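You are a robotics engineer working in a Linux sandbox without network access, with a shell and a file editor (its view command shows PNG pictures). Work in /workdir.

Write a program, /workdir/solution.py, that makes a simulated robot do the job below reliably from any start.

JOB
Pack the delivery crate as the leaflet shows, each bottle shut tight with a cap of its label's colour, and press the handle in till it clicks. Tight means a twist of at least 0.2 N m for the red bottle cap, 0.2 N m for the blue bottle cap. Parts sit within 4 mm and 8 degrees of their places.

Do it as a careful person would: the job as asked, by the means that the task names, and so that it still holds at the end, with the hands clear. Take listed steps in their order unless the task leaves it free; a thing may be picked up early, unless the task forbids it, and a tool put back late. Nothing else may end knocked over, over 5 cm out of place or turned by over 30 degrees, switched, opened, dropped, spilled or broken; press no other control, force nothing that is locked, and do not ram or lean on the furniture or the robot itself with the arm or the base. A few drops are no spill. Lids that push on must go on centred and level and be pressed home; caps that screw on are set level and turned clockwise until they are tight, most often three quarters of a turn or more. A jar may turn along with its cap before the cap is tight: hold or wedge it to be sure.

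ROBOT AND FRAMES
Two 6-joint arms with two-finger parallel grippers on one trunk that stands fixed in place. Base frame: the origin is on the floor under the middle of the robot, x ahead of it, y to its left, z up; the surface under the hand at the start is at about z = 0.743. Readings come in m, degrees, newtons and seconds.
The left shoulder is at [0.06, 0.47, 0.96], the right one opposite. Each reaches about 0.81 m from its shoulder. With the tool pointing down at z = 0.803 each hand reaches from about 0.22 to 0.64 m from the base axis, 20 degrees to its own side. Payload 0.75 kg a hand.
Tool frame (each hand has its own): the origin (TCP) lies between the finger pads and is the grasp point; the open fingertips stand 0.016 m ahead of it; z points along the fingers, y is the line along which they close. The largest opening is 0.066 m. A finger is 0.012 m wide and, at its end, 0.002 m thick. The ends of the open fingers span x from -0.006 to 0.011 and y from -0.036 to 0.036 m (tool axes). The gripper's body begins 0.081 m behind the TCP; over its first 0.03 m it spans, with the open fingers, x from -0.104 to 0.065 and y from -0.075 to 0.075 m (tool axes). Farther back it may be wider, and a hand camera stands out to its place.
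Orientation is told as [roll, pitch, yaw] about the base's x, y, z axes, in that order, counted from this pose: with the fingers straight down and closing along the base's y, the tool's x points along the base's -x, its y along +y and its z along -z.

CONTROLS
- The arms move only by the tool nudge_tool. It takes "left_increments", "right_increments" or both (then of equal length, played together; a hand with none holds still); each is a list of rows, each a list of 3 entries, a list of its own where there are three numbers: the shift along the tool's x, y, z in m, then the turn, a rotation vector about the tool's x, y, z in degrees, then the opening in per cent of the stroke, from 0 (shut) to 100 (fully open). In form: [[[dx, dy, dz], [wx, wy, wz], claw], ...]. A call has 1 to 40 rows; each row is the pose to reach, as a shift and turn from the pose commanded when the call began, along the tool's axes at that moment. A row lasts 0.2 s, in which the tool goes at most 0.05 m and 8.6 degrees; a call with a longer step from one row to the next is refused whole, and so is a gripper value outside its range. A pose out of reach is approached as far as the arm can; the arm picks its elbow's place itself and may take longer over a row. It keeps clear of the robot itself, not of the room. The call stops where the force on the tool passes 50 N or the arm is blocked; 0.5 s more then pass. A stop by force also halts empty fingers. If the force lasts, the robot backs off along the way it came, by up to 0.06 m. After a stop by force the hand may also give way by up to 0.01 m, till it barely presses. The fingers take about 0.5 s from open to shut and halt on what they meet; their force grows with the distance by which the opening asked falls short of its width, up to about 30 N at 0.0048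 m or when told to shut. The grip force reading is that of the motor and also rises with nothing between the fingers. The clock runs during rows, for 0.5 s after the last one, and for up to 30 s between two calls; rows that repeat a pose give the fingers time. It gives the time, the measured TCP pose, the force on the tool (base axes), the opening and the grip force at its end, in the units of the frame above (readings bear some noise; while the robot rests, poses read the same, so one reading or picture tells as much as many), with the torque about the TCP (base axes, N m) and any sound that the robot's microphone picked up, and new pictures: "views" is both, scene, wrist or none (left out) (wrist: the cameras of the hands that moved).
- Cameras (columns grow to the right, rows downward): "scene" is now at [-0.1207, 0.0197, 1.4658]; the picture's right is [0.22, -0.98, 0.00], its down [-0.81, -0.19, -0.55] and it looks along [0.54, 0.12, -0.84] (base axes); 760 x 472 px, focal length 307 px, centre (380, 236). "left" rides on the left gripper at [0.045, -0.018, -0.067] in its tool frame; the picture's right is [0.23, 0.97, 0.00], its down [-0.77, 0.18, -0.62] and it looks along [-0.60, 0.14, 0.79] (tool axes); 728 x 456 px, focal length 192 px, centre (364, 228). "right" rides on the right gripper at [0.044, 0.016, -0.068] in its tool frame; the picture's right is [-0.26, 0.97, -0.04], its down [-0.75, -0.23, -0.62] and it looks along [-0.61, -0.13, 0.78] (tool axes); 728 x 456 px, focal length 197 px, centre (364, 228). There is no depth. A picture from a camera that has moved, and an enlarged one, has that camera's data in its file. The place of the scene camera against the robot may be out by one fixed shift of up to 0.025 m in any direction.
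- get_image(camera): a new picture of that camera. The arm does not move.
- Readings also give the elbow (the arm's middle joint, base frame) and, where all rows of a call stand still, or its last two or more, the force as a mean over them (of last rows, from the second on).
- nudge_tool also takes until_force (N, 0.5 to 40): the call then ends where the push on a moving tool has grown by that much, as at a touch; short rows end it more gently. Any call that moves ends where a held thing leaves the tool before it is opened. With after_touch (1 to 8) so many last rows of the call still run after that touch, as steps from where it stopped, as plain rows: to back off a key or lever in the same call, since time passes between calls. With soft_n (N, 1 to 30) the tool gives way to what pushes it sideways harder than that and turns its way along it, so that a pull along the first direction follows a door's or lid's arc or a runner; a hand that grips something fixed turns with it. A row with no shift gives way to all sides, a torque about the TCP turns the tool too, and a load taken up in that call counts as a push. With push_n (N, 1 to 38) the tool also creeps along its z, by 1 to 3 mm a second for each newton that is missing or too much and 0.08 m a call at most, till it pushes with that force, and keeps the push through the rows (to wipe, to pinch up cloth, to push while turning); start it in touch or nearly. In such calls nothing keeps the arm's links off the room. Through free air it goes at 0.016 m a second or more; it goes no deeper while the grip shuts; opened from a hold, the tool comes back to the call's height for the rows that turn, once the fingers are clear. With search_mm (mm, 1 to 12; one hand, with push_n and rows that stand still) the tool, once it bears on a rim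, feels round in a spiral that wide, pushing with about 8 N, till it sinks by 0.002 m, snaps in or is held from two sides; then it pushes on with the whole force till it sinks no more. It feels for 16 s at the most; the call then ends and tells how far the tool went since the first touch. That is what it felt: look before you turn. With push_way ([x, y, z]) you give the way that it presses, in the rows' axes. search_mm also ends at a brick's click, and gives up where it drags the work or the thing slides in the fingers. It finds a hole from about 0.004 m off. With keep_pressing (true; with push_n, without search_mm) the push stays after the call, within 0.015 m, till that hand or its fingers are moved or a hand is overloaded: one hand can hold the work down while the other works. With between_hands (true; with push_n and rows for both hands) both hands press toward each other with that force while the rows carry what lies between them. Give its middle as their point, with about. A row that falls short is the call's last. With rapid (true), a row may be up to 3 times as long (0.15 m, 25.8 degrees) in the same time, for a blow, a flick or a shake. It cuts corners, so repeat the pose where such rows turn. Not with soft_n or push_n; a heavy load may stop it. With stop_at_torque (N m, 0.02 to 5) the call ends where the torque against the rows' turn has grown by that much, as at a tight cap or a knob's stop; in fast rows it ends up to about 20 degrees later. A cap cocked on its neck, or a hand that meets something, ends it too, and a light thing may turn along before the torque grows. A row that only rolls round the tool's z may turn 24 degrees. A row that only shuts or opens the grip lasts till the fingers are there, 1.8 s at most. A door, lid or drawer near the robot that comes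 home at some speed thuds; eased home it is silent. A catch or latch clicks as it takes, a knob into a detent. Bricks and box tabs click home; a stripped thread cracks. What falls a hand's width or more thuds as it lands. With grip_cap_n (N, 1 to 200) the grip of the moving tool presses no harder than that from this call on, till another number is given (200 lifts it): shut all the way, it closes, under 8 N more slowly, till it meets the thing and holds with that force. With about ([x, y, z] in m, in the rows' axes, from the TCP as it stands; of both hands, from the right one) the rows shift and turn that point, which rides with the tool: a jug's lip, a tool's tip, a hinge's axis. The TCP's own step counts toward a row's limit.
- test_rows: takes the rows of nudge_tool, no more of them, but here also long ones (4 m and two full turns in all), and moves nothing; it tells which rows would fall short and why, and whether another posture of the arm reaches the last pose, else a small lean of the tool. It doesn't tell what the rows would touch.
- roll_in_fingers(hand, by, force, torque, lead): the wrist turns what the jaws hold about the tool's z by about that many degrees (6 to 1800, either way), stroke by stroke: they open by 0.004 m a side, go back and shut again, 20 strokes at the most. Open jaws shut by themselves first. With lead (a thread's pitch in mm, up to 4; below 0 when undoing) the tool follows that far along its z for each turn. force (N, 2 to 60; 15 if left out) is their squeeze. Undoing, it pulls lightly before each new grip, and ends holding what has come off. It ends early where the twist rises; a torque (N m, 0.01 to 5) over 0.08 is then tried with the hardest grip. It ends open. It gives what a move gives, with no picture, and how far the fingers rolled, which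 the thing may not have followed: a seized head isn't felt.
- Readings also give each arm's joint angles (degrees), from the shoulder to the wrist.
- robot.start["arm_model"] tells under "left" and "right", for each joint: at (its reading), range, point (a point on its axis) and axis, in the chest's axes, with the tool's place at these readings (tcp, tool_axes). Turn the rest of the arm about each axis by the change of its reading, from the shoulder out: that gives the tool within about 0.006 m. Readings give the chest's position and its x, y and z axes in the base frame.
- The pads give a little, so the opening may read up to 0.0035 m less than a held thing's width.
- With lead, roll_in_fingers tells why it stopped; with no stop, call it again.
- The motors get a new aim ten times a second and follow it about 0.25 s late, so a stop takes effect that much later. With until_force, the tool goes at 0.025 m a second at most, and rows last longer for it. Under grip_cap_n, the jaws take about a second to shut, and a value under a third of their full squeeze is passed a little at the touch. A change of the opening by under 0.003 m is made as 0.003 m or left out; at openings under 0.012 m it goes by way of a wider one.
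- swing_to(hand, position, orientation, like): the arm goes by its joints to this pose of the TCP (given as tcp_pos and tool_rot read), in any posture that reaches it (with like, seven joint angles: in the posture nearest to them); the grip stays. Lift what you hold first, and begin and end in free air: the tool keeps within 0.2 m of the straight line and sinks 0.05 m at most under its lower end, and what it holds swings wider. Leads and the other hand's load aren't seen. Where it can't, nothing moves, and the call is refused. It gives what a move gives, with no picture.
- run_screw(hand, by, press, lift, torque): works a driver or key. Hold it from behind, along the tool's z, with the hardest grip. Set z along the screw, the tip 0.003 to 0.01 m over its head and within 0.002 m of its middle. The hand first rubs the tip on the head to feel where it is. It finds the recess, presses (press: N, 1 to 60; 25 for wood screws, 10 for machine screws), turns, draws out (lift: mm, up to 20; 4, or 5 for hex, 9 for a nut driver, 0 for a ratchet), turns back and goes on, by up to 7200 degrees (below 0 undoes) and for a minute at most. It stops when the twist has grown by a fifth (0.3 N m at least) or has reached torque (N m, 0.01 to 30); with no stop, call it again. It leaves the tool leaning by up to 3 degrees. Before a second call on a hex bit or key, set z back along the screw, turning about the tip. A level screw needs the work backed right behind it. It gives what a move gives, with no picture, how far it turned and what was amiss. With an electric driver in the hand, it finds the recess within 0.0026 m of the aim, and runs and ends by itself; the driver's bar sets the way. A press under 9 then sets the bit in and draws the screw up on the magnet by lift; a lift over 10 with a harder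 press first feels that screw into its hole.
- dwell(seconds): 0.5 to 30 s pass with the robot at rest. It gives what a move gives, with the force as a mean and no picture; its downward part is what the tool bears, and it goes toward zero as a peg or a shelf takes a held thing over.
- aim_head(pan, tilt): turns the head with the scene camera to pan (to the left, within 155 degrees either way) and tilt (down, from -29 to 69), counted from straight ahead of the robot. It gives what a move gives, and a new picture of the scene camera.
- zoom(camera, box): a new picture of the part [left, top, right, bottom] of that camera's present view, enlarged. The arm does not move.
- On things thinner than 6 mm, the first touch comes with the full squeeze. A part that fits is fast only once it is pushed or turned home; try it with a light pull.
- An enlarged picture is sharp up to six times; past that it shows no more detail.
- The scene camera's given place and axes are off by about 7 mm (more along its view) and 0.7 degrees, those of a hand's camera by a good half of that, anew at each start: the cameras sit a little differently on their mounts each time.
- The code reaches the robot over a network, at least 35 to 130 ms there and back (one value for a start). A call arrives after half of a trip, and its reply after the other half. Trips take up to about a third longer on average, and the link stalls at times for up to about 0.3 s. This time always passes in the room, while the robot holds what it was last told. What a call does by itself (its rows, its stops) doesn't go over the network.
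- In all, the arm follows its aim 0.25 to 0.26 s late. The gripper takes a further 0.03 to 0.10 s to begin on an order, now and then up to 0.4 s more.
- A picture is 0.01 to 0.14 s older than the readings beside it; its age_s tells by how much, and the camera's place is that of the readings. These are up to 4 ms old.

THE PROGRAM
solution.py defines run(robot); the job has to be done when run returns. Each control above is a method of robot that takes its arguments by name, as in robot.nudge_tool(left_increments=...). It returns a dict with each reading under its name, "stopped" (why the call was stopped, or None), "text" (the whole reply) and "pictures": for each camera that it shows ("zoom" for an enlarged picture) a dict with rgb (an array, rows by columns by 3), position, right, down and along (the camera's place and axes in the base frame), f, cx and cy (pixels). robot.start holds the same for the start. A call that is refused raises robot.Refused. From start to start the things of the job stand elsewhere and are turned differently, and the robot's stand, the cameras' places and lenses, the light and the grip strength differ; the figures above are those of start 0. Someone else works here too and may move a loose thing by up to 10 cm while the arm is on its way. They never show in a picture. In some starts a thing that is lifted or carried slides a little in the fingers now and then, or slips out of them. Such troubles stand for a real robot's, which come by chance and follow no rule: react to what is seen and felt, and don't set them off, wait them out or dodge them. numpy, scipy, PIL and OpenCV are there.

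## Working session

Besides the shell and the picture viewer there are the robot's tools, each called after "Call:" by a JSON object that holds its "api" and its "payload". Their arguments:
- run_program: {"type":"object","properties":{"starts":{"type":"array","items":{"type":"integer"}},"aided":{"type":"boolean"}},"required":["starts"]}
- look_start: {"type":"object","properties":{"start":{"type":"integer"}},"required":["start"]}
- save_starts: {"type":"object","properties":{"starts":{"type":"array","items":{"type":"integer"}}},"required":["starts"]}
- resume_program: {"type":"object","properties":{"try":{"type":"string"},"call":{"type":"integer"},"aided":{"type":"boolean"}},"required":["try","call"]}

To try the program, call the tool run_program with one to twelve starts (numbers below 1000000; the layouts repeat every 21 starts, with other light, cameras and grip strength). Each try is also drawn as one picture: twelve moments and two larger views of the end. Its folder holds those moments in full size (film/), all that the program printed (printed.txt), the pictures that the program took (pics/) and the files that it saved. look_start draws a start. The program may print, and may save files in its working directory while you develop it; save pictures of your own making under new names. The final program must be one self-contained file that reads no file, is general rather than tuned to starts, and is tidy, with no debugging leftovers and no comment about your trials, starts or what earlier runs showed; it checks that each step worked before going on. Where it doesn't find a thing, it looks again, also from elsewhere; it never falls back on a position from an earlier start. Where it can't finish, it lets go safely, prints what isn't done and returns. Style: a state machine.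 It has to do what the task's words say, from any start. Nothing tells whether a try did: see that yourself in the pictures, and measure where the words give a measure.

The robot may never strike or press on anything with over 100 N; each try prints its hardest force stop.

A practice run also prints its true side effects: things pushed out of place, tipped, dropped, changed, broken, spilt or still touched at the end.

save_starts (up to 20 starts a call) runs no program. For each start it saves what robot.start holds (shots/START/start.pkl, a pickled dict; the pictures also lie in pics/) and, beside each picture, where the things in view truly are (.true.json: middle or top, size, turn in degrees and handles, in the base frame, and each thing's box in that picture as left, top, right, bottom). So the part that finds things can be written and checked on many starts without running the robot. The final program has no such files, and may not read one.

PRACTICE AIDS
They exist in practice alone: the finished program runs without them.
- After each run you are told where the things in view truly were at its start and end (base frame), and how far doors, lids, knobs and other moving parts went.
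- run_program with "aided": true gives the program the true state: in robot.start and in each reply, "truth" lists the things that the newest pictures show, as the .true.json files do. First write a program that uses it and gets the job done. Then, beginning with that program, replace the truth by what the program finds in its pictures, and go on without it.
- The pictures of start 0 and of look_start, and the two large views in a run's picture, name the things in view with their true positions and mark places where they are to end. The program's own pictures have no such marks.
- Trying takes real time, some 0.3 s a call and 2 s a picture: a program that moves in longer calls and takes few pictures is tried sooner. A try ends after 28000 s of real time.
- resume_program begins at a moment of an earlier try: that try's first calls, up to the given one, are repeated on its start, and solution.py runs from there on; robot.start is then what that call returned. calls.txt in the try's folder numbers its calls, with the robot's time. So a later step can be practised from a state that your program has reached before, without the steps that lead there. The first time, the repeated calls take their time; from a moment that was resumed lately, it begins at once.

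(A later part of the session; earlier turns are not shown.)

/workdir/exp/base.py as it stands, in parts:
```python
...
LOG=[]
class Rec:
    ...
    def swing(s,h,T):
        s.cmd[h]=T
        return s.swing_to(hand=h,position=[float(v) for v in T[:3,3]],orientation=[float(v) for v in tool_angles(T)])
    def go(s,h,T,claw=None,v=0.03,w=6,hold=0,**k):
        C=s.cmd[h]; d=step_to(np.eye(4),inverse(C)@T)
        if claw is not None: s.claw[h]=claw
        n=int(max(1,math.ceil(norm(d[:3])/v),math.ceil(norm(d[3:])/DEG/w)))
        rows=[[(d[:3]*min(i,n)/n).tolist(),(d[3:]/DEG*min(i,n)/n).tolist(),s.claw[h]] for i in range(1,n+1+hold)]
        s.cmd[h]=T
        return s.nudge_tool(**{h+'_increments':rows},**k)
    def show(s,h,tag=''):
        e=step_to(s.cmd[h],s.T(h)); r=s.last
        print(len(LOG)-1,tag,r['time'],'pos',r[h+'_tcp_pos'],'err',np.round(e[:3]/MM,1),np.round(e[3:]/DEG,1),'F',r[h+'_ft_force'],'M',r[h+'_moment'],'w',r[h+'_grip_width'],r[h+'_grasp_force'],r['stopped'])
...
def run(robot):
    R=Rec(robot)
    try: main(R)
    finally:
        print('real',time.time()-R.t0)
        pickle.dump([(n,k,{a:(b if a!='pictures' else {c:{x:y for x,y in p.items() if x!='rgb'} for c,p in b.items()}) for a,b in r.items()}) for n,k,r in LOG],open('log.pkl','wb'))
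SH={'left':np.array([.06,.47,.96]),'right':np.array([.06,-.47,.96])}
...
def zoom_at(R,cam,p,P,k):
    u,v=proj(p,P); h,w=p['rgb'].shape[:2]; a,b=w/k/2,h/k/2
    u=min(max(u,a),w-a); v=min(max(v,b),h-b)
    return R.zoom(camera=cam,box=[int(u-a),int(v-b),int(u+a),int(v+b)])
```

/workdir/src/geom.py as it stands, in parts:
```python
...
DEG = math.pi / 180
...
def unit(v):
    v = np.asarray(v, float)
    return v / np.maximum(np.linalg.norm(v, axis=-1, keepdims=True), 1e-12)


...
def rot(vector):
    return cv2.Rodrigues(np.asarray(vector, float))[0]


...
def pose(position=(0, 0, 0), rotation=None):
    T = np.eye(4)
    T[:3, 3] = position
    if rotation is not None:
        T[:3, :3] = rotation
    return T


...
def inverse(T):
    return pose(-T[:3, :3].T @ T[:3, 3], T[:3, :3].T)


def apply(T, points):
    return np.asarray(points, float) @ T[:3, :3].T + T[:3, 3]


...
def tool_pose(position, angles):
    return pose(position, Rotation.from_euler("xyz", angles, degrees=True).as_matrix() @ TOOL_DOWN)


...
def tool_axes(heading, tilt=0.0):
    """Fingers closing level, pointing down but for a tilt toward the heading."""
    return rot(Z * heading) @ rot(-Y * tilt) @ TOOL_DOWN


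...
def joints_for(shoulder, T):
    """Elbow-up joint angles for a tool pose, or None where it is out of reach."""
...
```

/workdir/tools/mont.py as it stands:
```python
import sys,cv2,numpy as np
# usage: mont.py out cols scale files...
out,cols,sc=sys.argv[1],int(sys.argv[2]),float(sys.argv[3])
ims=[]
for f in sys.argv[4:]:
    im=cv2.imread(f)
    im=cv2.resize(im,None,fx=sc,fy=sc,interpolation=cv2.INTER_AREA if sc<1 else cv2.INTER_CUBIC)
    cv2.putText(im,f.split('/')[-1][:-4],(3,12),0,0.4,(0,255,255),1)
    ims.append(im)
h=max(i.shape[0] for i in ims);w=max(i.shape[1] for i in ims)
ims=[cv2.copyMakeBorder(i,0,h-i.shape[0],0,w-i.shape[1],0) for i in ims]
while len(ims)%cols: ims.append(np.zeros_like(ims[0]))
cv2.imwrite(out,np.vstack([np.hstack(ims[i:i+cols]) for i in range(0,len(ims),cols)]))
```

```bash
cd /workdir; cat > tools/jerr.py <<'E'
import pickle,sys
exec(open('src/geom.py').read())
L=pickle.load(open(sys.argv[1]+'/log.pkl','rb'))
sh=np.array([.06,.47,.96]); p=None
np.set_printoptions(suppress=True,linewidth=200,precision=2)
for i,(n,k,r) in enumerate(L):
    if 'left_tcp_pos' not in r or 'left' not in r.get('cmd',{}): continue
    qc=joints_for(sh,r['cmd']['left']); q=joints_for(sh,tool_pose(r['left_tcp_pos'],r['left_tool_rot']))
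    j=np.array(r['left_joint angles'])[[0,1,3,4,5,6]]*[-1,1,1,-1,1,-1]
    if i%2==0 or i>62: print(i,'q',q/DEG,'cmd-q',(qc-q)/DEG,'j-q',j-q/DEG)
E
python3 tools/jerr.py runs/005_start0; P=runs/005_start0/pics; ls $P; python3 tools/mont.py tmp/a.png 2 1 $P/075_left.png $P/076_left.png $P/080_left.png $P/076_scene.png
```

```text
2 q [-45.54  27.98  72.77  -0.15  80.94 -45.2 ] cmd-q [-0.29 -0.44 -1.    0.15 -0.26 -0.63] j-q [ 0.04  0.12 -0.17 -0.05  0.06  0.1 ]
4 q [-45.54  28.04  72.69  -0.15  80.97 -45.3 ] cmd-q [-0.29 -0.5  -0.91  0.15 -0.28 -0.53] j-q [ 0.04  0.06 -0.09 -0.05  0.03  0.1 ]
6 q [-45.54  28.04  72.69  -0.15  80.97 -45.3 ] cmd-q [-0.29 -0.5  -0.91  0.15 -0.28 -0.53] j-q [ 0.04  0.06 -0.09 -0.05  0.03  0.1 ]
8 q [-45.55  28.15  72.6   -0.15  80.8  -45.31] cmd-q [-0.11 -0.31 -1.32  0.15  0.08 -0.35] j-q [ 0.05  0.15 -0.3  -0.05  0.2   0.11]
10 q [-45.55  28.67  71.71  -0.15  81.18 -45.32] cmd-q [ 0.06 -0.53 -0.92  0.15 -0.11 -0.18] j-q [ 0.05  0.03 -0.11 -0.05  0.02  0.12]
12 q [-45.54  28.88  71.28  -0.15  81.26 -45.3 ] cmd-q [ 0.21 -0.44 -0.99  0.15  0.01 -0.03] j-q [ 0.04  0.12 -0.08 -0.05  0.04  0.1 ]
14 q [-45.54  28.89  71.25  -0.15  81.27 -45.31] cmd-q [ 0.05 -0.75 -0.46  0.15 -0.2  -0.18] j-q [ 0.04  0.11 -0.05 -0.05  0.03  0.11]
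16 q [-45.52  28.89  71.26  -0.15  81.11 -45.29] cmd-q [-0.14 -1.06  0.02  0.15 -0.24 -0.37] j-q [ 0.02  0.11 -0.06 -0.05  0.09  0.09]
18 q [-45.51  28.88  71.87  -0.22  80.87 -45.26] cmd-q [-0.32 -1.34 -0.09  0.22 -0.19 -0.57] j-q [ 0.01  0.12 -0.17  0.02  0.03  0.06]
20 q [-45.53  28.89  72.2   -0.16  80.75 -45.39] cmd-q [-0.47 -1.64  0.06  0.16 -0.26 -0.61] j-q [ 0.03  0.11 -0.1  -0.04  0.05  0.09]
22 q [-45.66  28.87  72.72  -0.1   80.46 -45.63] cmd-q [-0.5  -1.92  0.02  0.1  -0.15 -0.54] j-q [ 0.06  0.13 -0.12 -0.1   0.04  0.13]
24 q [-45.95  28.77  73.16  -0.11  80.26 -45.9 ] cmd-q [-0.39 -2.11  0.06  0.11 -0.14 -0.44] j-q [ 0.05  0.13 -0.16 -0.09  0.14  0.1 ]
26 q [-45.95  28.77  72.55  -0.1   80.73 -45.81] cmd-q [ 0.2  -1.39 -0.52  0.1  -0.14  0.06] j-q [ 0.05  0.03 -0.05 -0.1  -0.03  0.01]
28 q [-45.88  28.73  72.61  -0.17  80.63 -45.73] cmd-q [ 0.29 -1.65 -0.09  0.17 -0.24  0.15] j-q [-0.02  0.07 -0.11 -0.03  0.07  0.03]
30 q [-45.75  28.76  72.92  -0.16  80.44 -45.5 ] cmd-q [ 0.33 -1.98  0.1   0.16 -0.24  0.08] j-q [ 0.05  0.04 -0.02 -0.04 -0.04 -0.  ]
32 q [-45.59  28.71  73.22  -0.09  80.26 -45.45] cmd-q [ 0.17 -1.93 -0.21  0.09 -0.06  0.04] j-q [-0.01  0.09 -0.22 -0.11  0.14  0.15]
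34 q [-45.57  28.75  73.16  -0.16  80.35 -45.42] cmd-q [-0.01 -1.66 -0.64  0.16  0.04 -0.16] j-q [-0.03  0.05 -0.16 -0.04  0.05  0.12]
36 q [-45.6   28.7   73.19  -0.09  80.45 -45.46] cmd-q [-0.15 -1.31 -1.16  0.09  0.14 -0.29] j-q [ 0.    0.1  -0.19 -0.11  0.15  0.16]
38 q [-45.55  28.74  72.65  -0.16  80.73 -45.41] cmd-q [-0.36 -1.04 -1.13  0.16  0.05 -0.51] j-q [-0.05  0.06 -0.05 -0.04  0.07  0.11]
40 q [-45.59  28.68  71.89  -0.16  80.99 -45.55] cmd-q [-0.49 -0.68 -0.87  0.16 -0.01 -0.53] j-q [-0.01  0.12 -0.19 -0.04  0.11  0.05]
42 q [-45.78  29.02  71.3   -0.16  81.09 -45.74] cmd-q [-0.46 -0.71 -0.8   0.16  0.1  -0.49] j-q [-0.02  0.08 -0.2  -0.04  0.11  0.04]
44 q [-45.86  29.11  71.43  -0.17  81.15 -45.82] cmd-q [ 0.03 -1.57  0.34  0.17 -0.47 -0.01] j-q [-0.04  0.09 -0.03 -0.03 -0.05  0.12]
46 q [-45.89  29.08  71.52  -0.1   81.16 -45.86] cmd-q [ 0.06 -1.61 -0.02  0.1  -0.14  0.03] j-q [-0.01  0.12 -0.12 -0.1   0.04  0.16]
48 q [-45.89  29.02  71.63  -0.1   81.4  -45.86] cmd-q [ 0.06 -1.62 -0.4   0.1  -0.03  0.03] j-q [-0.01  0.18 -0.23 -0.1   0.1   0.16]
50 q [-45.83  29.07  71.54  -0.18  81.79 -45.78] cmd-q [ 0.   -1.73 -0.6   0.18 -0.08 -0.05] j-q [-0.07  0.13 -0.14 -0.02  0.01  0.08]
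52 q [-45.86  29.02  71.59  -0.17  81.5  -45.81] cmd-q [ 0.02 -1.62 -0.37  0.17 -0.13 -0.02] j-q [-0.04  0.18 -0.19 -0.03  0.1   0.11]
54 q [-45.86  29.05  71.6   -0.17  81.19 -45.82] cmd-q [ 0.03 -1.58 -0.1   0.17 -0.16 -0.01] j-q [-0.04  0.15 -0.2  -0.03  0.11  0.12]
56 q [-45.85  29.04  71.77  -0.17  80.89 -45.81] cmd-q [ 0.02 -1.5   0.    0.17 -0.2  -0.02] j-q [-0.05  0.16 -0.17 -0.03  0.11  0.11]
58 q [-45.83  29.03  72.31  -0.17  80.35 -45.79] cmd-q [ 0.   -1.42 -0.27  0.17 -0.01 -0.04] j-q [-0.07  0.17 -0.21 -0.03  0.15  0.09]
60 q [-45.86  29.05  72.35  -0.1   80.23 -45.83] cmd-q [ 0.03 -1.37 -0.04  0.1  -0.22  0.  ] j-q [-0.04  0.15 -0.15 -0.1   0.07  0.13]
62 q [-45.85  29.07  72.42  -0.16  79.93 -45.81] cmd-q [ 0.02 -1.31  0.16  0.16 -0.26 -0.02] j-q [-0.05  0.13 -0.12 -0.04 -0.03  0.11]
63 q [-45.85  29.06  72.48  -0.17  80.58 -45.8 ] cmd-q [ 0.02 -1.52 -0.71  0.17  0.11 -0.03] j-q [-0.05  0.14 -0.18 -0.03  0.12  0.1 ]
64 q [-54.98  36.57  87.67  -0.15  56.45 -54.8 ] cmd-q [-0.32 -0.45  0.1   0.15 -0.34 -0.51] j-q [-0.02  0.13 -0.17 -0.05  0.05  0.1 ]
65 q [-54.98  40.77  88.21  -0.16  51.72 -54.88] cmd-q [-0.33  3.68 -0.23  0.16 -4.15 -0.43] j-q [-0.02  0.03 -0.11 -0.04 -0.02  0.08]
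66 q [-54.98  40.77  88.21  -0.16  51.72 -54.88] cmd-q [-0.33  3.68 -0.23  0.16 -4.15 -0.43] j-q [-0.02  0.03 -0.11 -0.04 -0.02  0.08]
67 q [-54.98  40.77  88.21  -0.16  51.72 -54.88] cmd-q [-0.33  4.07 -0.29  0.16 -4.48 -0.43] j-q [-0.02  0.03 -0.11 -0.04 -0.02  0.08]
68 q [-55.    40.71  88.33  -0.13  51.51 -54.92] cmd-q [-0.31  4.52 -0.48  0.13 -4.61 -0.39] j-q [-0.    0.09 -0.23 -0.07  0.19  0.12]
69 q [-54.98  40.74  88.27  -0.13  51.55 -54.9 ] cmd-q [-0.32  4.89 -0.49  0.13 -4.96 -0.4 ] j-q [ 0.08  0.06 -0.17 -0.07  0.05  0.1 ]
70 q [-54.96  40.74  88.29  -0.2   51.44 -54.84] cmd-q [-0.34  5.29 -0.59  0.2  -5.18 -0.47] j-q [ 0.06  0.16 -0.19 -0.    0.06  0.04]
71 q [-54.95  40.75  88.27  -0.2   51.45 -54.83] cmd-q [-0.35  5.68 -0.65  0.2  -5.5  -0.48] j-q [ 0.05  0.15 -0.17 -0.    0.05  0.03]
72 q [-54.94  40.77  88.25  -0.2   51.45 -54.82] cmd-q [-0.36  6.06 -0.73  0.2  -5.81 -0.49] j-q [ 0.04  0.13 -0.15 -0.    0.05  0.02]
73 q [-55.01  29.81  84.02  -0.25  67.93 -54.79] cmd-q [-0.3   1.24  1.55  0.25 -4.54 -0.51] j-q [ 0.01  0.09 -0.12 -0.05 -0.03 -0.01]
74 q [-47.26  39.08  69.43  -0.07  73.05  42.65] cmd-q [ 0.31 -0.7  -0.71  0.07 -0.15  0.4 ] j-q [-0.04  0.12 -0.13  0.07  0.15  0.05]
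75 q [-47.2   39.16  69.23  -0.06  73.16  42.9 ] cmd-q [ 0.26 -0.79 -0.51  0.06 -0.26  0.15] j-q [ 0.    0.04 -0.13  0.06  0.04 -0.  ]
76 q [-47.19  44.97  72.9   -0.04  63.11  42.92] cmd-q [ 0.24 -0.44 -0.25  0.04 -0.3   0.13] j-q [-0.01  0.03 -0.1   0.04 -0.01 -0.02]
77 q [-47.17  45.09  73.1   -0.04  62.66  42.84] cmd-q [ 0.22 -0.56 -0.45  0.04  0.16  0.21] j-q [-0.03  0.11 -0.1  -0.06  0.04  0.06]
78 q [-54.1   36.05  91.09   0.13  54.39  35.42] cmd-q [-1.01 -1.67 -0.01 -0.13  0.16 -0.53] j-q [-0.    0.05 -0.09  0.07  0.01 -0.02]
79 q [-54.9   36.02  91.15   0.12  54.36  35.21] cmd-q [-0.2  -1.64 -0.07 -0.12  0.19 -0.32] j-q [ 0.    0.08 -0.15 -0.02  0.04  0.09]
80 q [-54.89  27.16  86.43   0.07  68.94  35.15] cmd-q [-0.22 -1.83 -1.1  -0.07  0.41 -0.26] j-q [-0.01  0.14 -0.23  0.03  0.06  0.05]
000_left.json
000_left.png
000_right.json
000_right.png
000_scene.json
000_scene.png
088_left.json
088_left.png
088_scene.json
088_scene.png
089_left.json
089_left.png
089_scene.json
089_scene.png
091_left.json
091_left.png
091_scene.json
091_scene.png
093_left.json
093_left.png
093_scene.json
093_scene.png[ WARN:0@0.006] global loadsave.cpp:275 findDecoder imread_('runs/005_start0/pics/075_left.png'): can't open/read file: check file path/integrity
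Traceback (most recent call last):
  File "/workdir/tools/mont.py", line 7, in <module>
    im=cv2.resize(im,None,fx=sc,fy=sc,interpolation=cv2.INTER_AREA if sc<1 else cv2.INTER_CUBIC)
cv2.error: OpenCV(4.12.0) /io/opencv/modules/imgproc/src/resize.cpp:4208: error: (-215:Assertion failed) !ssize.empty() in function 'resize'
```

View /workdir/tmp/a.png

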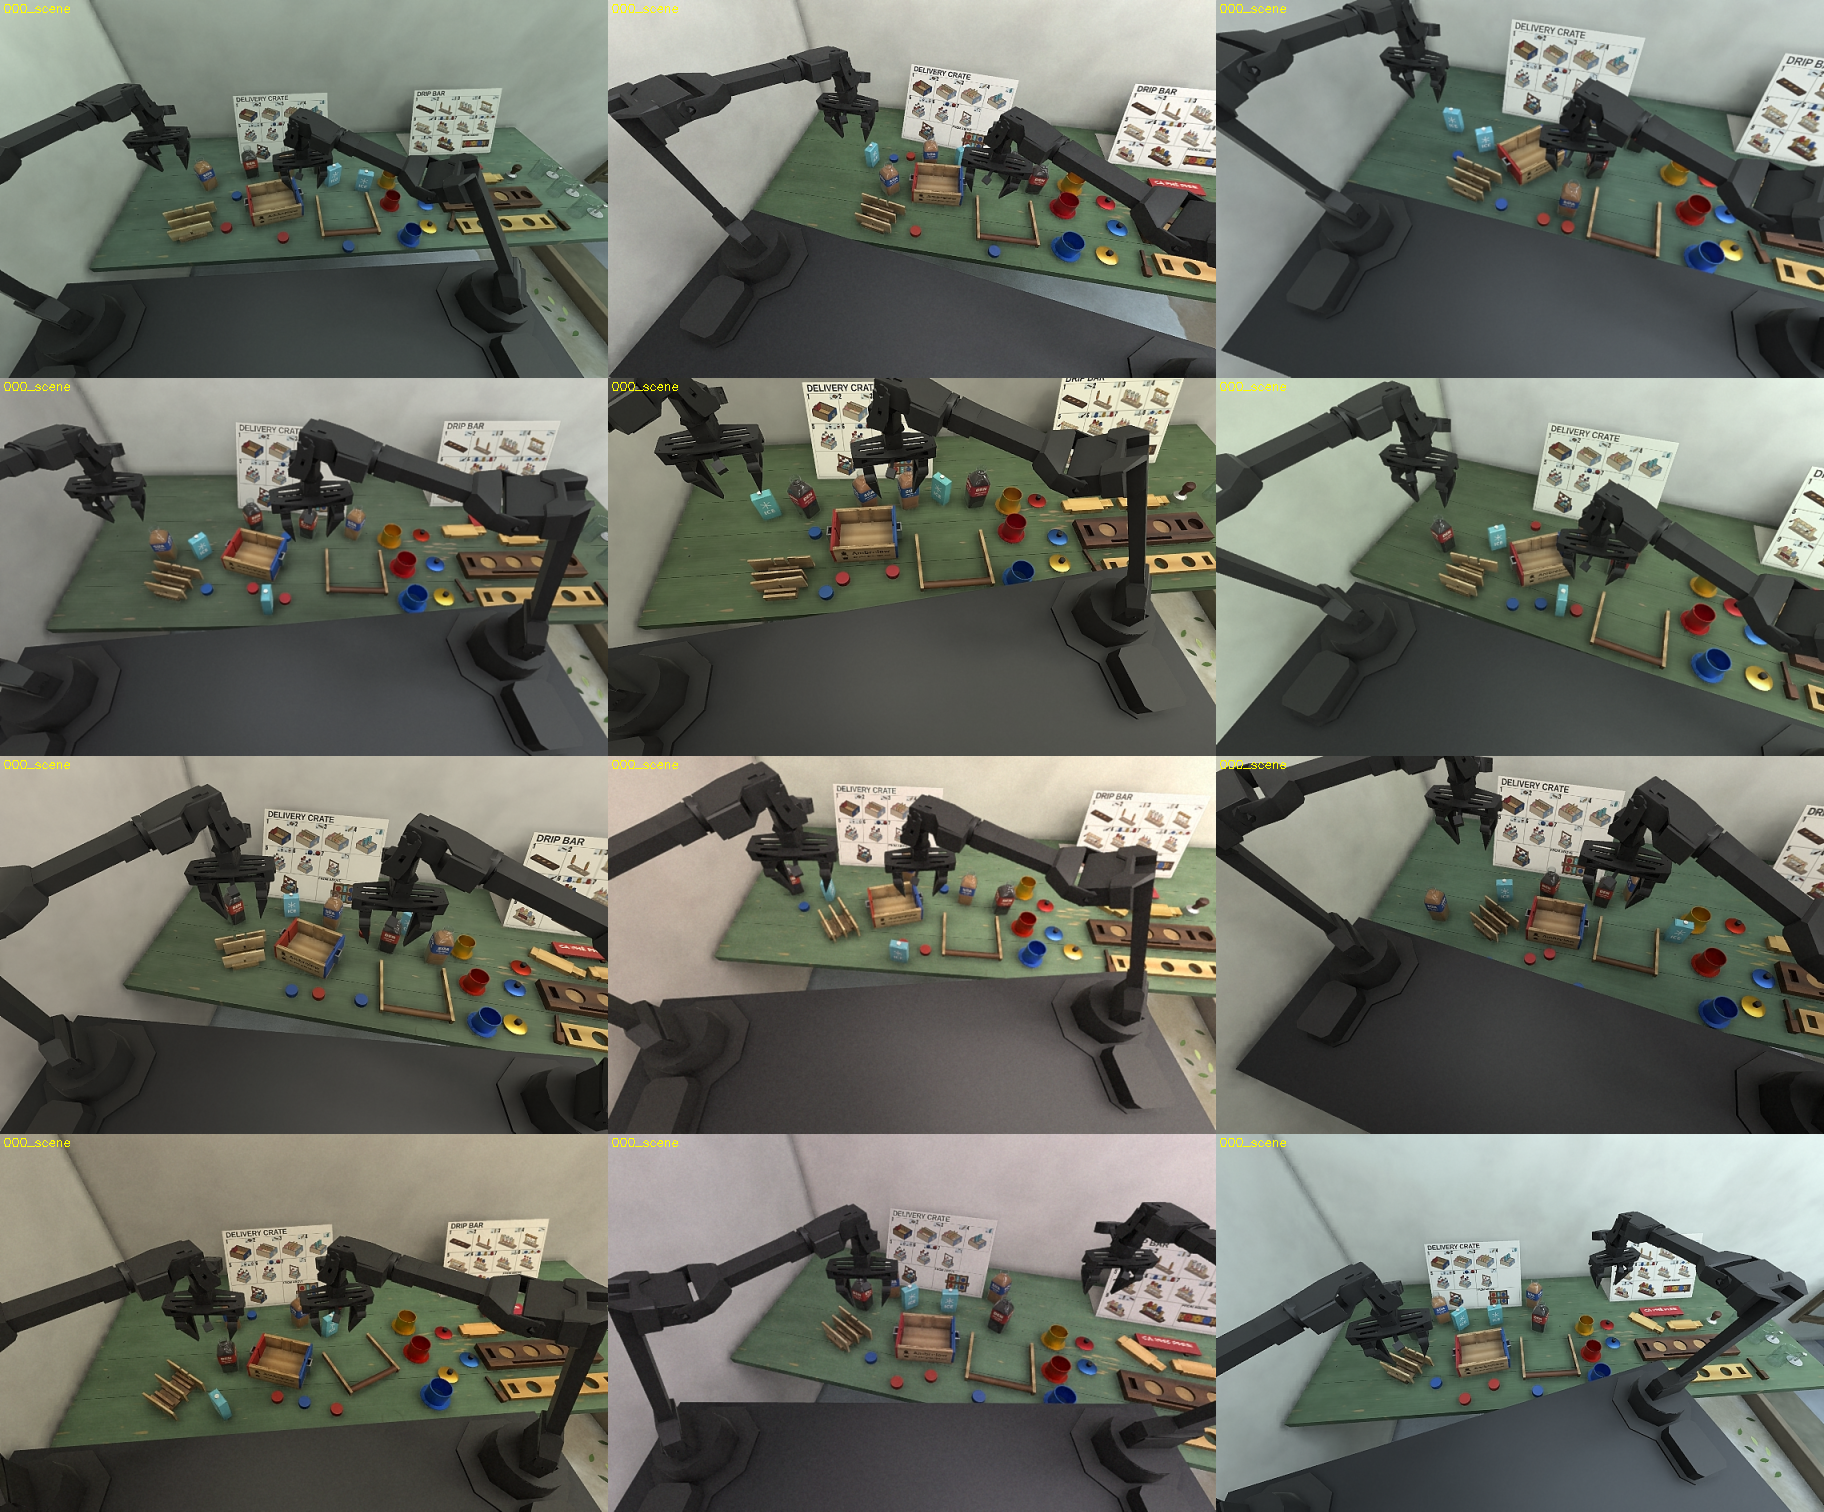

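```bash
cd /workdir; df -h . | tail -1
python3 - <<'E'
s=open('/workdir/exp/base.py').read()
s=s.replace("""pickle.dump([(n,k,{a:(b if a!='pictures' else {c:{x:y for x,y in p.items() if x!='rgb'} for c,p in b.items()}) for a,b in r.items()}) for n,k,r in LOG],open('log.pkl','wb'))""","pickle.dump(LOG,open('log.pkl','wb'))")
s+='''
def look_pose(h,R,eye,target,roll=0):
    p=R.start['pictures'][h]; T0=tool_pose(R.start[h+'_tcp_pos'],R.start[h+'_tool_rot'])
    M=inverse(T0)@pose(p['position'],np.c_[p['right'],p['down'],p['along']])
    return M
'''
open('/workdir/exp/base.py','w').write(s)
E
cat > exp/e2.py <<'E'
def main(R):
    sc=R.start['pictures']['scene']
    R.swing('right',pose([0.30,-0.45,1.08],tool_axes(0)))
    h='left'
    P=np.array([0.27,0.2,1.17]); d=unit(P-sc['position']); y=unit(np.cross(Z,d)); z=np.cross(-d,y)
    base=np.c_[-d,y,z]
    for a,claw in ((0,100),(90,100),(180,100),(180,0)):
        T=pose(P,base@rot(Z*a*DEG))
        try:
            R.swing(h,T); R.go(h,T,claw=claw,hold=2); R.show(h,'grip%d'%a)
            zoom_at(R,'scene',sc,apply(R.T(h),[0,0,-0.08]),2.3)
            zoom_at(R,'scene',sc,apply(R.T(h),[0,0,-0.025]),5.5)
        except R.Refused as e: print(e)
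    def view(h,P,head,tilt,zs=(),claw=100):
        T=pose(P,tool_axes(head*DEG,tilt*DEG))
        try:
            R.swing(h,T); r=R.go(h,T,claw=claw,hold=2,views='wrist'); R.show(h)
            for Q,k in zs: zoom_at(R,h,r['pictures'][h],Q,k)
        except R.Refused as e: print(e)
    view(h,[0.40,0.15,0.98],-40,0)
    view(h,[0.50,0.10,0.92],0,0)
    view(h,[0.49,0.08,0.90],-45,15,[([0.481,0.15,0.81],4),([0.545,0.056,0.80],4),([0.481,-0.04,0.80],5)])
    view(h,[0.48,0.21,0.87],-90,0,[([0.481,0.155,0.79],3)])
    view(h,[0.40,0.21,0.95],-40,0)
    view(h,[0.34,0.08,0.86],0,0,[([0.42,0.056,0.81],3)])
    view(h,[0.30,0.25,0.95],0,0)
    view(h,[0.28,0.255,0.84],-12,0,[([0.314,0.249,0.78],2),([0.394,0.232,0.79],3)])
    view(h,[0.38,0.36,0.90],-102,0)
    view(h,[0.38,0.36,0.82],-102,0,[([0.36,0.28,0.76],2)])
    view(h,[0.40,0.40,0.90],0,0,[([0.482,0.37,0.82],3)])
    view(h,[0.52,0.31,0.93],-25,20,[([0.603,0.273,0.86],3)])
    view(h,[0.28,0.58,1.08],0,0)
    h='right'
    view(h,[0.36,-0.25,0.90],0,0,[([0.47,-0.14,0.755],5),([0.32,-0.13,0.755],3)])
    view(h,[0.43,-0.27,0.85],13,40,[([0.534,-0.224,0.86],3)])
    view(h,[0.33,-0.16,0.90],60,0)
    view(h,[0.35,-0.11,0.81],60,0,[([0.37,-0.092,0.755],4)])
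    view(h,[0.42,-0.10,0.88],60,0,[([0.481,-0.04,0.79],4)],claw=50)
E
cat src/geom.py exp/base.py exp/e2.py > solution.py
```

```text
/dev/vda        252G  1.5G   80G   2% /
```

Call:
{"api": "run_program", "payload": {"starts": [0], "aided": true}}

```text
start 0: the program ran to its end; ended at 70 s after 68 calls; force stops 0; side effects: none; picture: runs/006_start0/film.png
truly, at the start (base frame, m): long divider middle [0.394, 0.232, 0.775], turned -102.0 degrees; short divider middle [0.354, 0.241, 0.775], turned 78.0 degrees; ice pack middle [0.482, 0.37, 0.792], turned -169.0 degrees; short divider middle [0.314, 0.249, 0.775], turned -102.0 degrees; ice pack middle [0.618, 0.081, 0.792], turned -132.0 degrees; black coffee bottle middle [0.655, 0.202, 0.814], turned -157.0 degrees; black coffee bottle middle [0.603, 0.273, 0.814], turned -136.0 degrees; milk coffee bottle middle [0.663, -0.086, 0.814], turned 57.0 degrees; milk coffee bottle middle [0.534, -0.224, 0.814], turned 103.0 degrees; red bottle cap middle [0.541, 0.193, 0.752], turned -50.0 degrees; red bottle cap middle [0.357, 0.447, 0.752], turned -148.0 degrees; blue bottle cap middle [0.37, -0.092, 0.752], turned -2.0 degrees; blue bottle cap middle [0.345, -0.036, 0.752], turned -106.0 degrees; carrying handle middle [0.393, -0.231, 0.754], turned -95.0 degrees; delivery crate middle [0.481, 0.056, 0.777], turned -91.0 degrees; slotted stand middle [0.354, 0.241, 0.754], turned -102.0 degrees
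truly, at the end (base frame, m): long divider middle [0.394, 0.232, 0.775], turned -102.0 degrees; short divider middle [0.354, 0.241, 0.775], turned 78.0 degrees; ice pack middle [0.482, 0.37, 0.792], turned -169.0 degrees; short divider middle [0.314, 0.249, 0.775], turned -102.0 degrees; ice pack middle [0.618, 0.081, 0.792], turned -132.0 degrees; black coffee bottle middle [0.655, 0.202, 0.814], turned -157.0 degrees; black coffee bottle middle [0.603, 0.273, 0.814], turned -136.0 degrees; milk coffee bottle middle [0.663, -0.086, 0.814], turned 57.0 degrees; milk coffee bottle middle [0.534, -0.224, 0.814], turned 103.0 degrees; red bottle cap middle [0.541, 0.193, 0.752], turned -50.0 degrees; red bottle cap middle [0.357, 0.447, 0.752], turned -148.0 degrees; blue bottle cap middle [0.37, -0.092, 0.752], turned -2.0 degrees; blue bottle cap middle [0.345, -0.036, 0.752], turned -106.0 degrees; carrying handle middle [0.393, -0.231, 0.754], turned -95.0 degrees; delivery crate middle [0.481, 0.056, 0.777], turned -91.0 degrees; red drip filter middle [0.436, -0.393, 0.773], turned -91.0 degrees
, 1.0] M [0.02, 0.06, -0.03] w 0.0 23.5 None
19  18.9 pos [0.4013, 0.152, 0.9761] err [ 1.3  2.  -3.9] [ 0.2  0.7 -0.1] F [0.8, 0.1, 1.0] M [0.03, 0.08, -0.06] w 0.0661 0.0 None
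21  21.8 pos [0.4958, 0.0995, 0.9089] err [ -4.2  -0.5 -11.1] [ 1.1  1.3 -0.6] F [-4.8, 3.0, -0.4] M [-0.02, 0.04, -0.04] w 0.0661 0.0 None
23  24.5 pos [0.4888, 0.0844, 0.877] err [ -1.2   4.4 -23. ] [1.7 1.8 0.4] F [4.9, -4.0, 0.5] M [0.06, 0.02, 0.02] w 0.0661 0.0 None
28  27.6 pos [0.4765, 0.2102, 0.852] err [ -3.5   0.2 -18. ] [1.1 1.7 0.3] F [4.0, -2.3, -0.4] M [0.01, -0.02, 0.06] w 0.0661 0.0 None
31  30.4 pos [0.4, 0.212, 0.9367] err [  0.    2.  -13.3] [1.1 1.6 0.1] F [3.3, -2.3, 0.9] M [0.06, -0.03, -0.03] w 0.0661 0.0 None
33  33.2 pos [0.338, 0.0862, 0.8521] err [-2.   6.2 -7.9] [1.1 0.9 0.1] F [-2.0, 2.9, 0.0] M [0.02, 0.03, -0.04] w 0.0661 0.1 None
36  35.9 pos [0.2981, 0.2488, 0.9432] err [-1.9 -1.2 -6.8] [0.7 1.1 0.2] F [1.7, -2.5, -0.7] M [-0.03, -0.02, 0.08] w 0.0661 0.0 None
38  38.5 pos [0.2799, 0.257, 0.8379] err [-0.1  2.  -2.1] [0.3 0.3 0.5] F [0.9, -0.2, 1.0] M [0.02, 0.01, 0.04] w 0.0661 0.1 None
42  42.3 pos [0.3733, 0.3603, 0.8888] err [ -6.7   0.3 -11.2] [ 0.5  1.8 -0.1] F [-0.4, -1.0, -1.9] M [0.03, -0.06, 0.05] w 0.0661 0.1 None
44  44.6 pos [0.3783, 0.3588, 0.8185] err [-1.7 -1.2 -1.5] [-0.   0.3 -0.1] F [0.6, 0.0, 2.0] M [0.04, 0.04, 0.02] w 0.0661 0.2 None
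47  48.0 pos [0.393, 0.3993, 0.8875] err [ -7.   -0.7 -12.5] [ 0.3  2.1 -0.6] F [0.2, -0.1, -1.2] M [0.01, -0.03, -0.06] w 0.0661 0.1 None
50  50.5 pos [0.5162, 0.3133, 0.9214] err [-3.8  3.3 -8.6] [0.4 1.3 0.2] F [-1.8, 0.3, 0.3] M [-0.01, 0.08, 0.06] w 0.0661 0.0 None
53  53.5 pos [0.2821, 0.5791, 1.0762] err [ 2.1 -0.9 -3.8] [-0.4  0.8 -0.1] F [2.5, 0.5, 0.6] M [0.07, -0.05, 0.04] w 0.0661 0.0 None
55  56.2 pos [0.3594, -0.2514, 0.8974] err [-0.6 -1.4 -2.6] [-0.3  0.4  0.2] F [0.1, -0.2, 1.0] M [-0.03, 0.05, 0.04] w 0.0661 0.0 None
59  60.3 pos [0.4288, -0.2685, 0.8483] err [-1.2  1.5 -1.7] [-0.3 -0.1  0.3] F [0.2, 0.4, 0.6] M [-0.03, 0.01, 0.0] w 0.0661 0.1 None
62  64.3 pos [0.3268, -0.1658, 0.8924] err [-3.2 -5.8 -7.6] [-1.2  0.8 -0.3] F [-2.2, -2.9, -1.0] M [-0.02, -0.03, -0.03] w 0.0661 0.1 None
64  66.6 pos [0.3464, -0.1179, 0.8026] err [-3.6 -7.9 -7.4] [-1.2  0.8 -0. ] F [-2.7, -3.7, 1.0] M [-0.02, 0.03, 0.04] w 0.0661 0.0 None
67  69.4 pos [0.4152, -0.1032, 0.8704] err [-4.8 -3.2 -9.6] [-1.   1.1 -0.3] F [-3.6, -3.1, -0.6] M [0.02, -0.02, -0.01] w 0.0329 0.1 None
real 50.68973183631897
```

```bash
cd /workdir; cat > tools/dump.py <<'E'
import pickle,sys,cv2,os
d=sys.argv[1]; L=pickle.load(open(d+'/log.pkl','rb')); os.makedirs(d+'/p',exist_ok=True); o=[]
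for i,(n,k,r) in enumerate(L):
    for c,p in r.get('pictures',{}).items():
        cv2.imwrite(f'{d}/p/{i}{c[0]}.png',p['rgb'][...,::-1]); o.append(f'{i}{c[0]}')
print(*o)
E
python3 tools/dump.py runs/006_start0; P=runs/006_start0/p; python3 tools/mont.py tmp/g1.png 2 1 $P/{4,5,8,9,16,17}z.png; head -4 runs/006_start0/printed.txt
```

```text
0s 0r 0l 4z 5z 8z 9z 12z 13z 16z 17z 19l 21l 23l 24z 25z 26z 28l 29z 31l 33l 34z 36l 38l 39z 40z 42l 44l 45z 47l 48z 50l 51z 53l 55r 56z 57z 59r 60z 62r 64r 65z 67r 68z
3 grip0 5.3 pos [0.2725, 0.2017, 1.1639] err [ 2.5  1.7 -6.1] [0.8 0.7 0.1] F [-3.0, 2.7, -3.3] M [-0.03, -0.05, -0.01] w 0.0661 0.0 None
7 grip90 8.7 pos [0.2725, 0.2011, 1.1644] err [ 2.5  1.1 -5.6] [1.  0.9 0.7] F [-3.6, 3.6, -2.6] M [-0.05, 0.01, 0.04] w 0.0661 0.1 None
11 grip180 12.2 pos [0.2729, 0.201, 1.1646] err [ 2.9  1.  -5.4] [1.2 1.  0.9] F [-1.6, 2.3, -2.2] M [0.04, 0.03, 0.03] w 0.0661 0.1 None
15 grip180 14.9 pos [0.2732, 0.2006, 1.1645] err [ 3.2  0.6 -5.5] [0.8 0.8 0.5] F [0.6, 0.0, 1.0] M [0.02, 0.06, -0.03] w 0.0 23.5 None
```

View /workdir/tmp/g1.png

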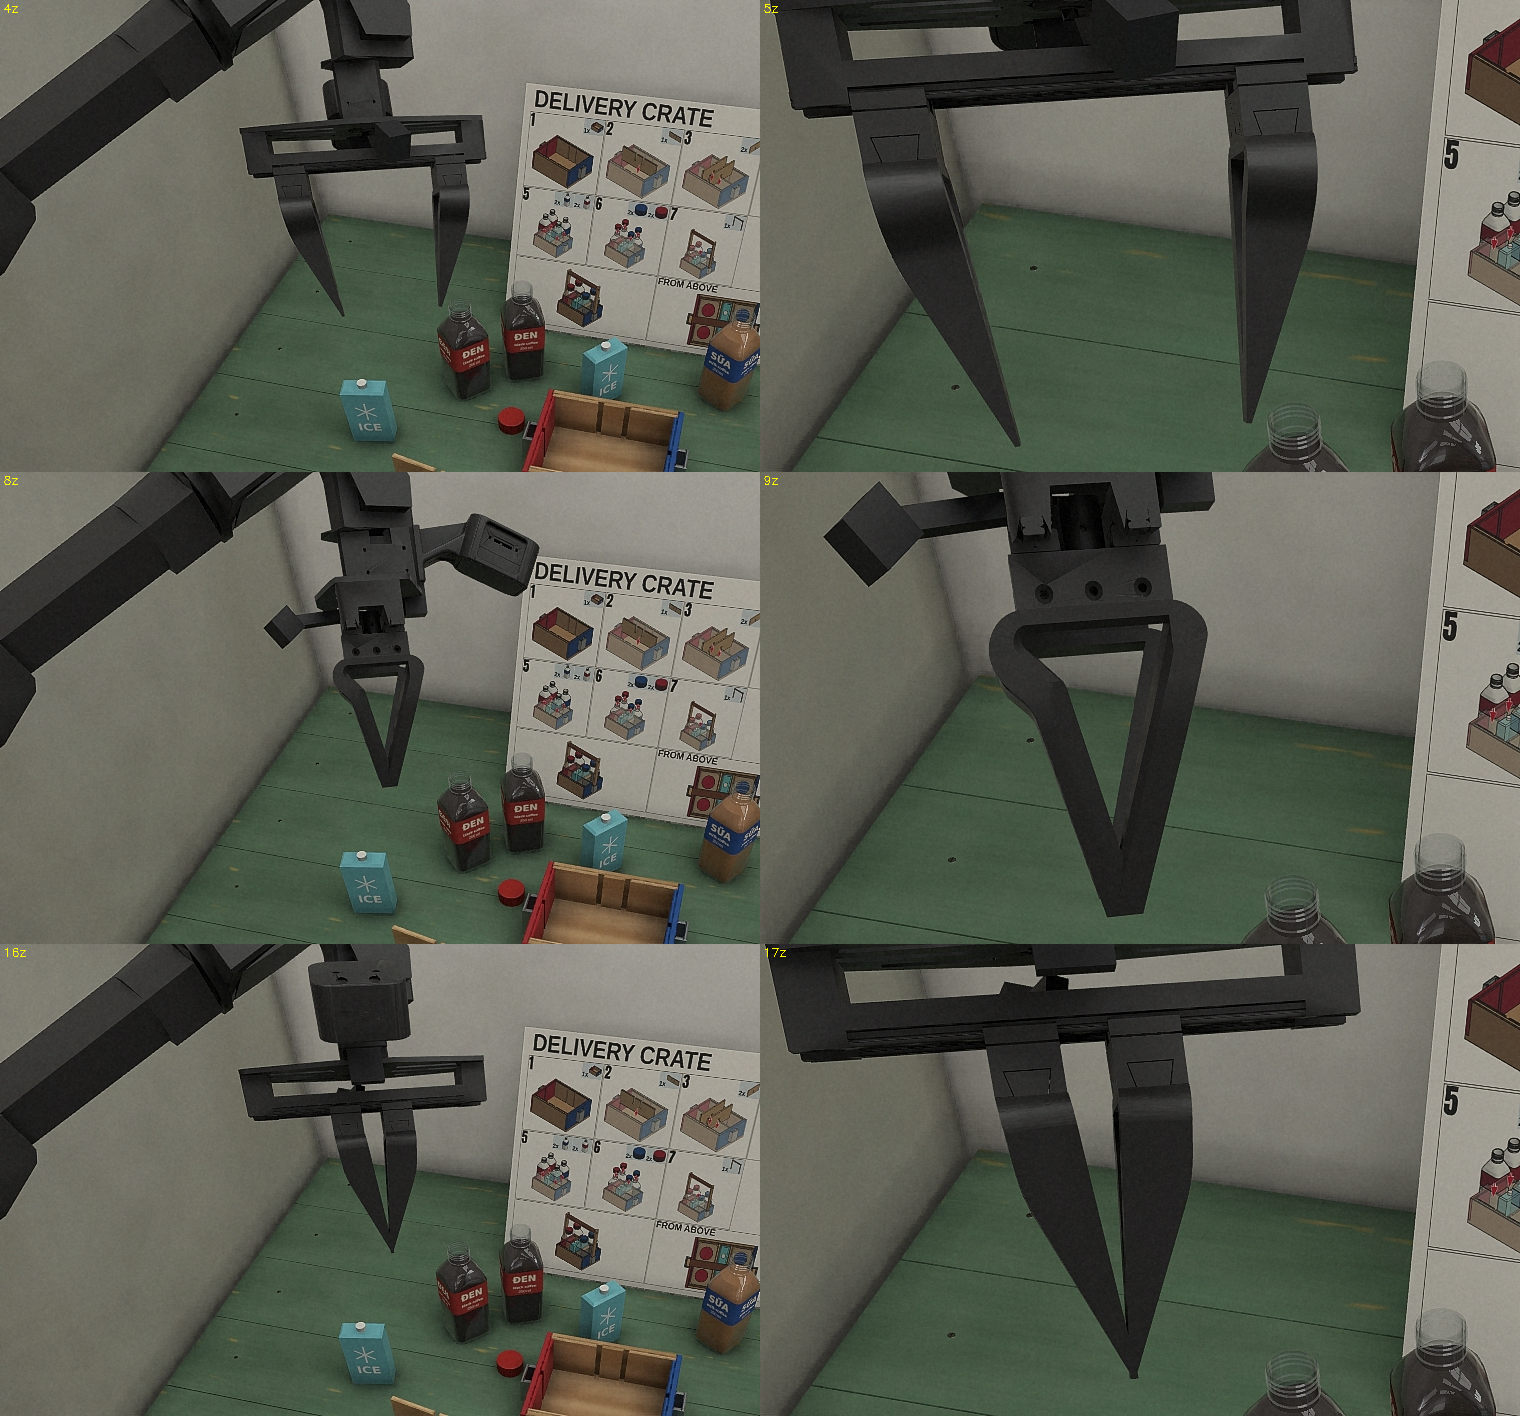

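```bash
cd /workdir; P=runs/006_start0/p; python3 tools/mont.py tmp/g2.png 2 1 $P/{19l,23l,24z,25z,26z,28l,29z,34z}.png;  python3 tools/mont.py tmp/g3.png 2 1 $P/{36l,38l,40z,44l,48z,51z,56z,57z,60z,65z}.png
```

```text
(no output)
```

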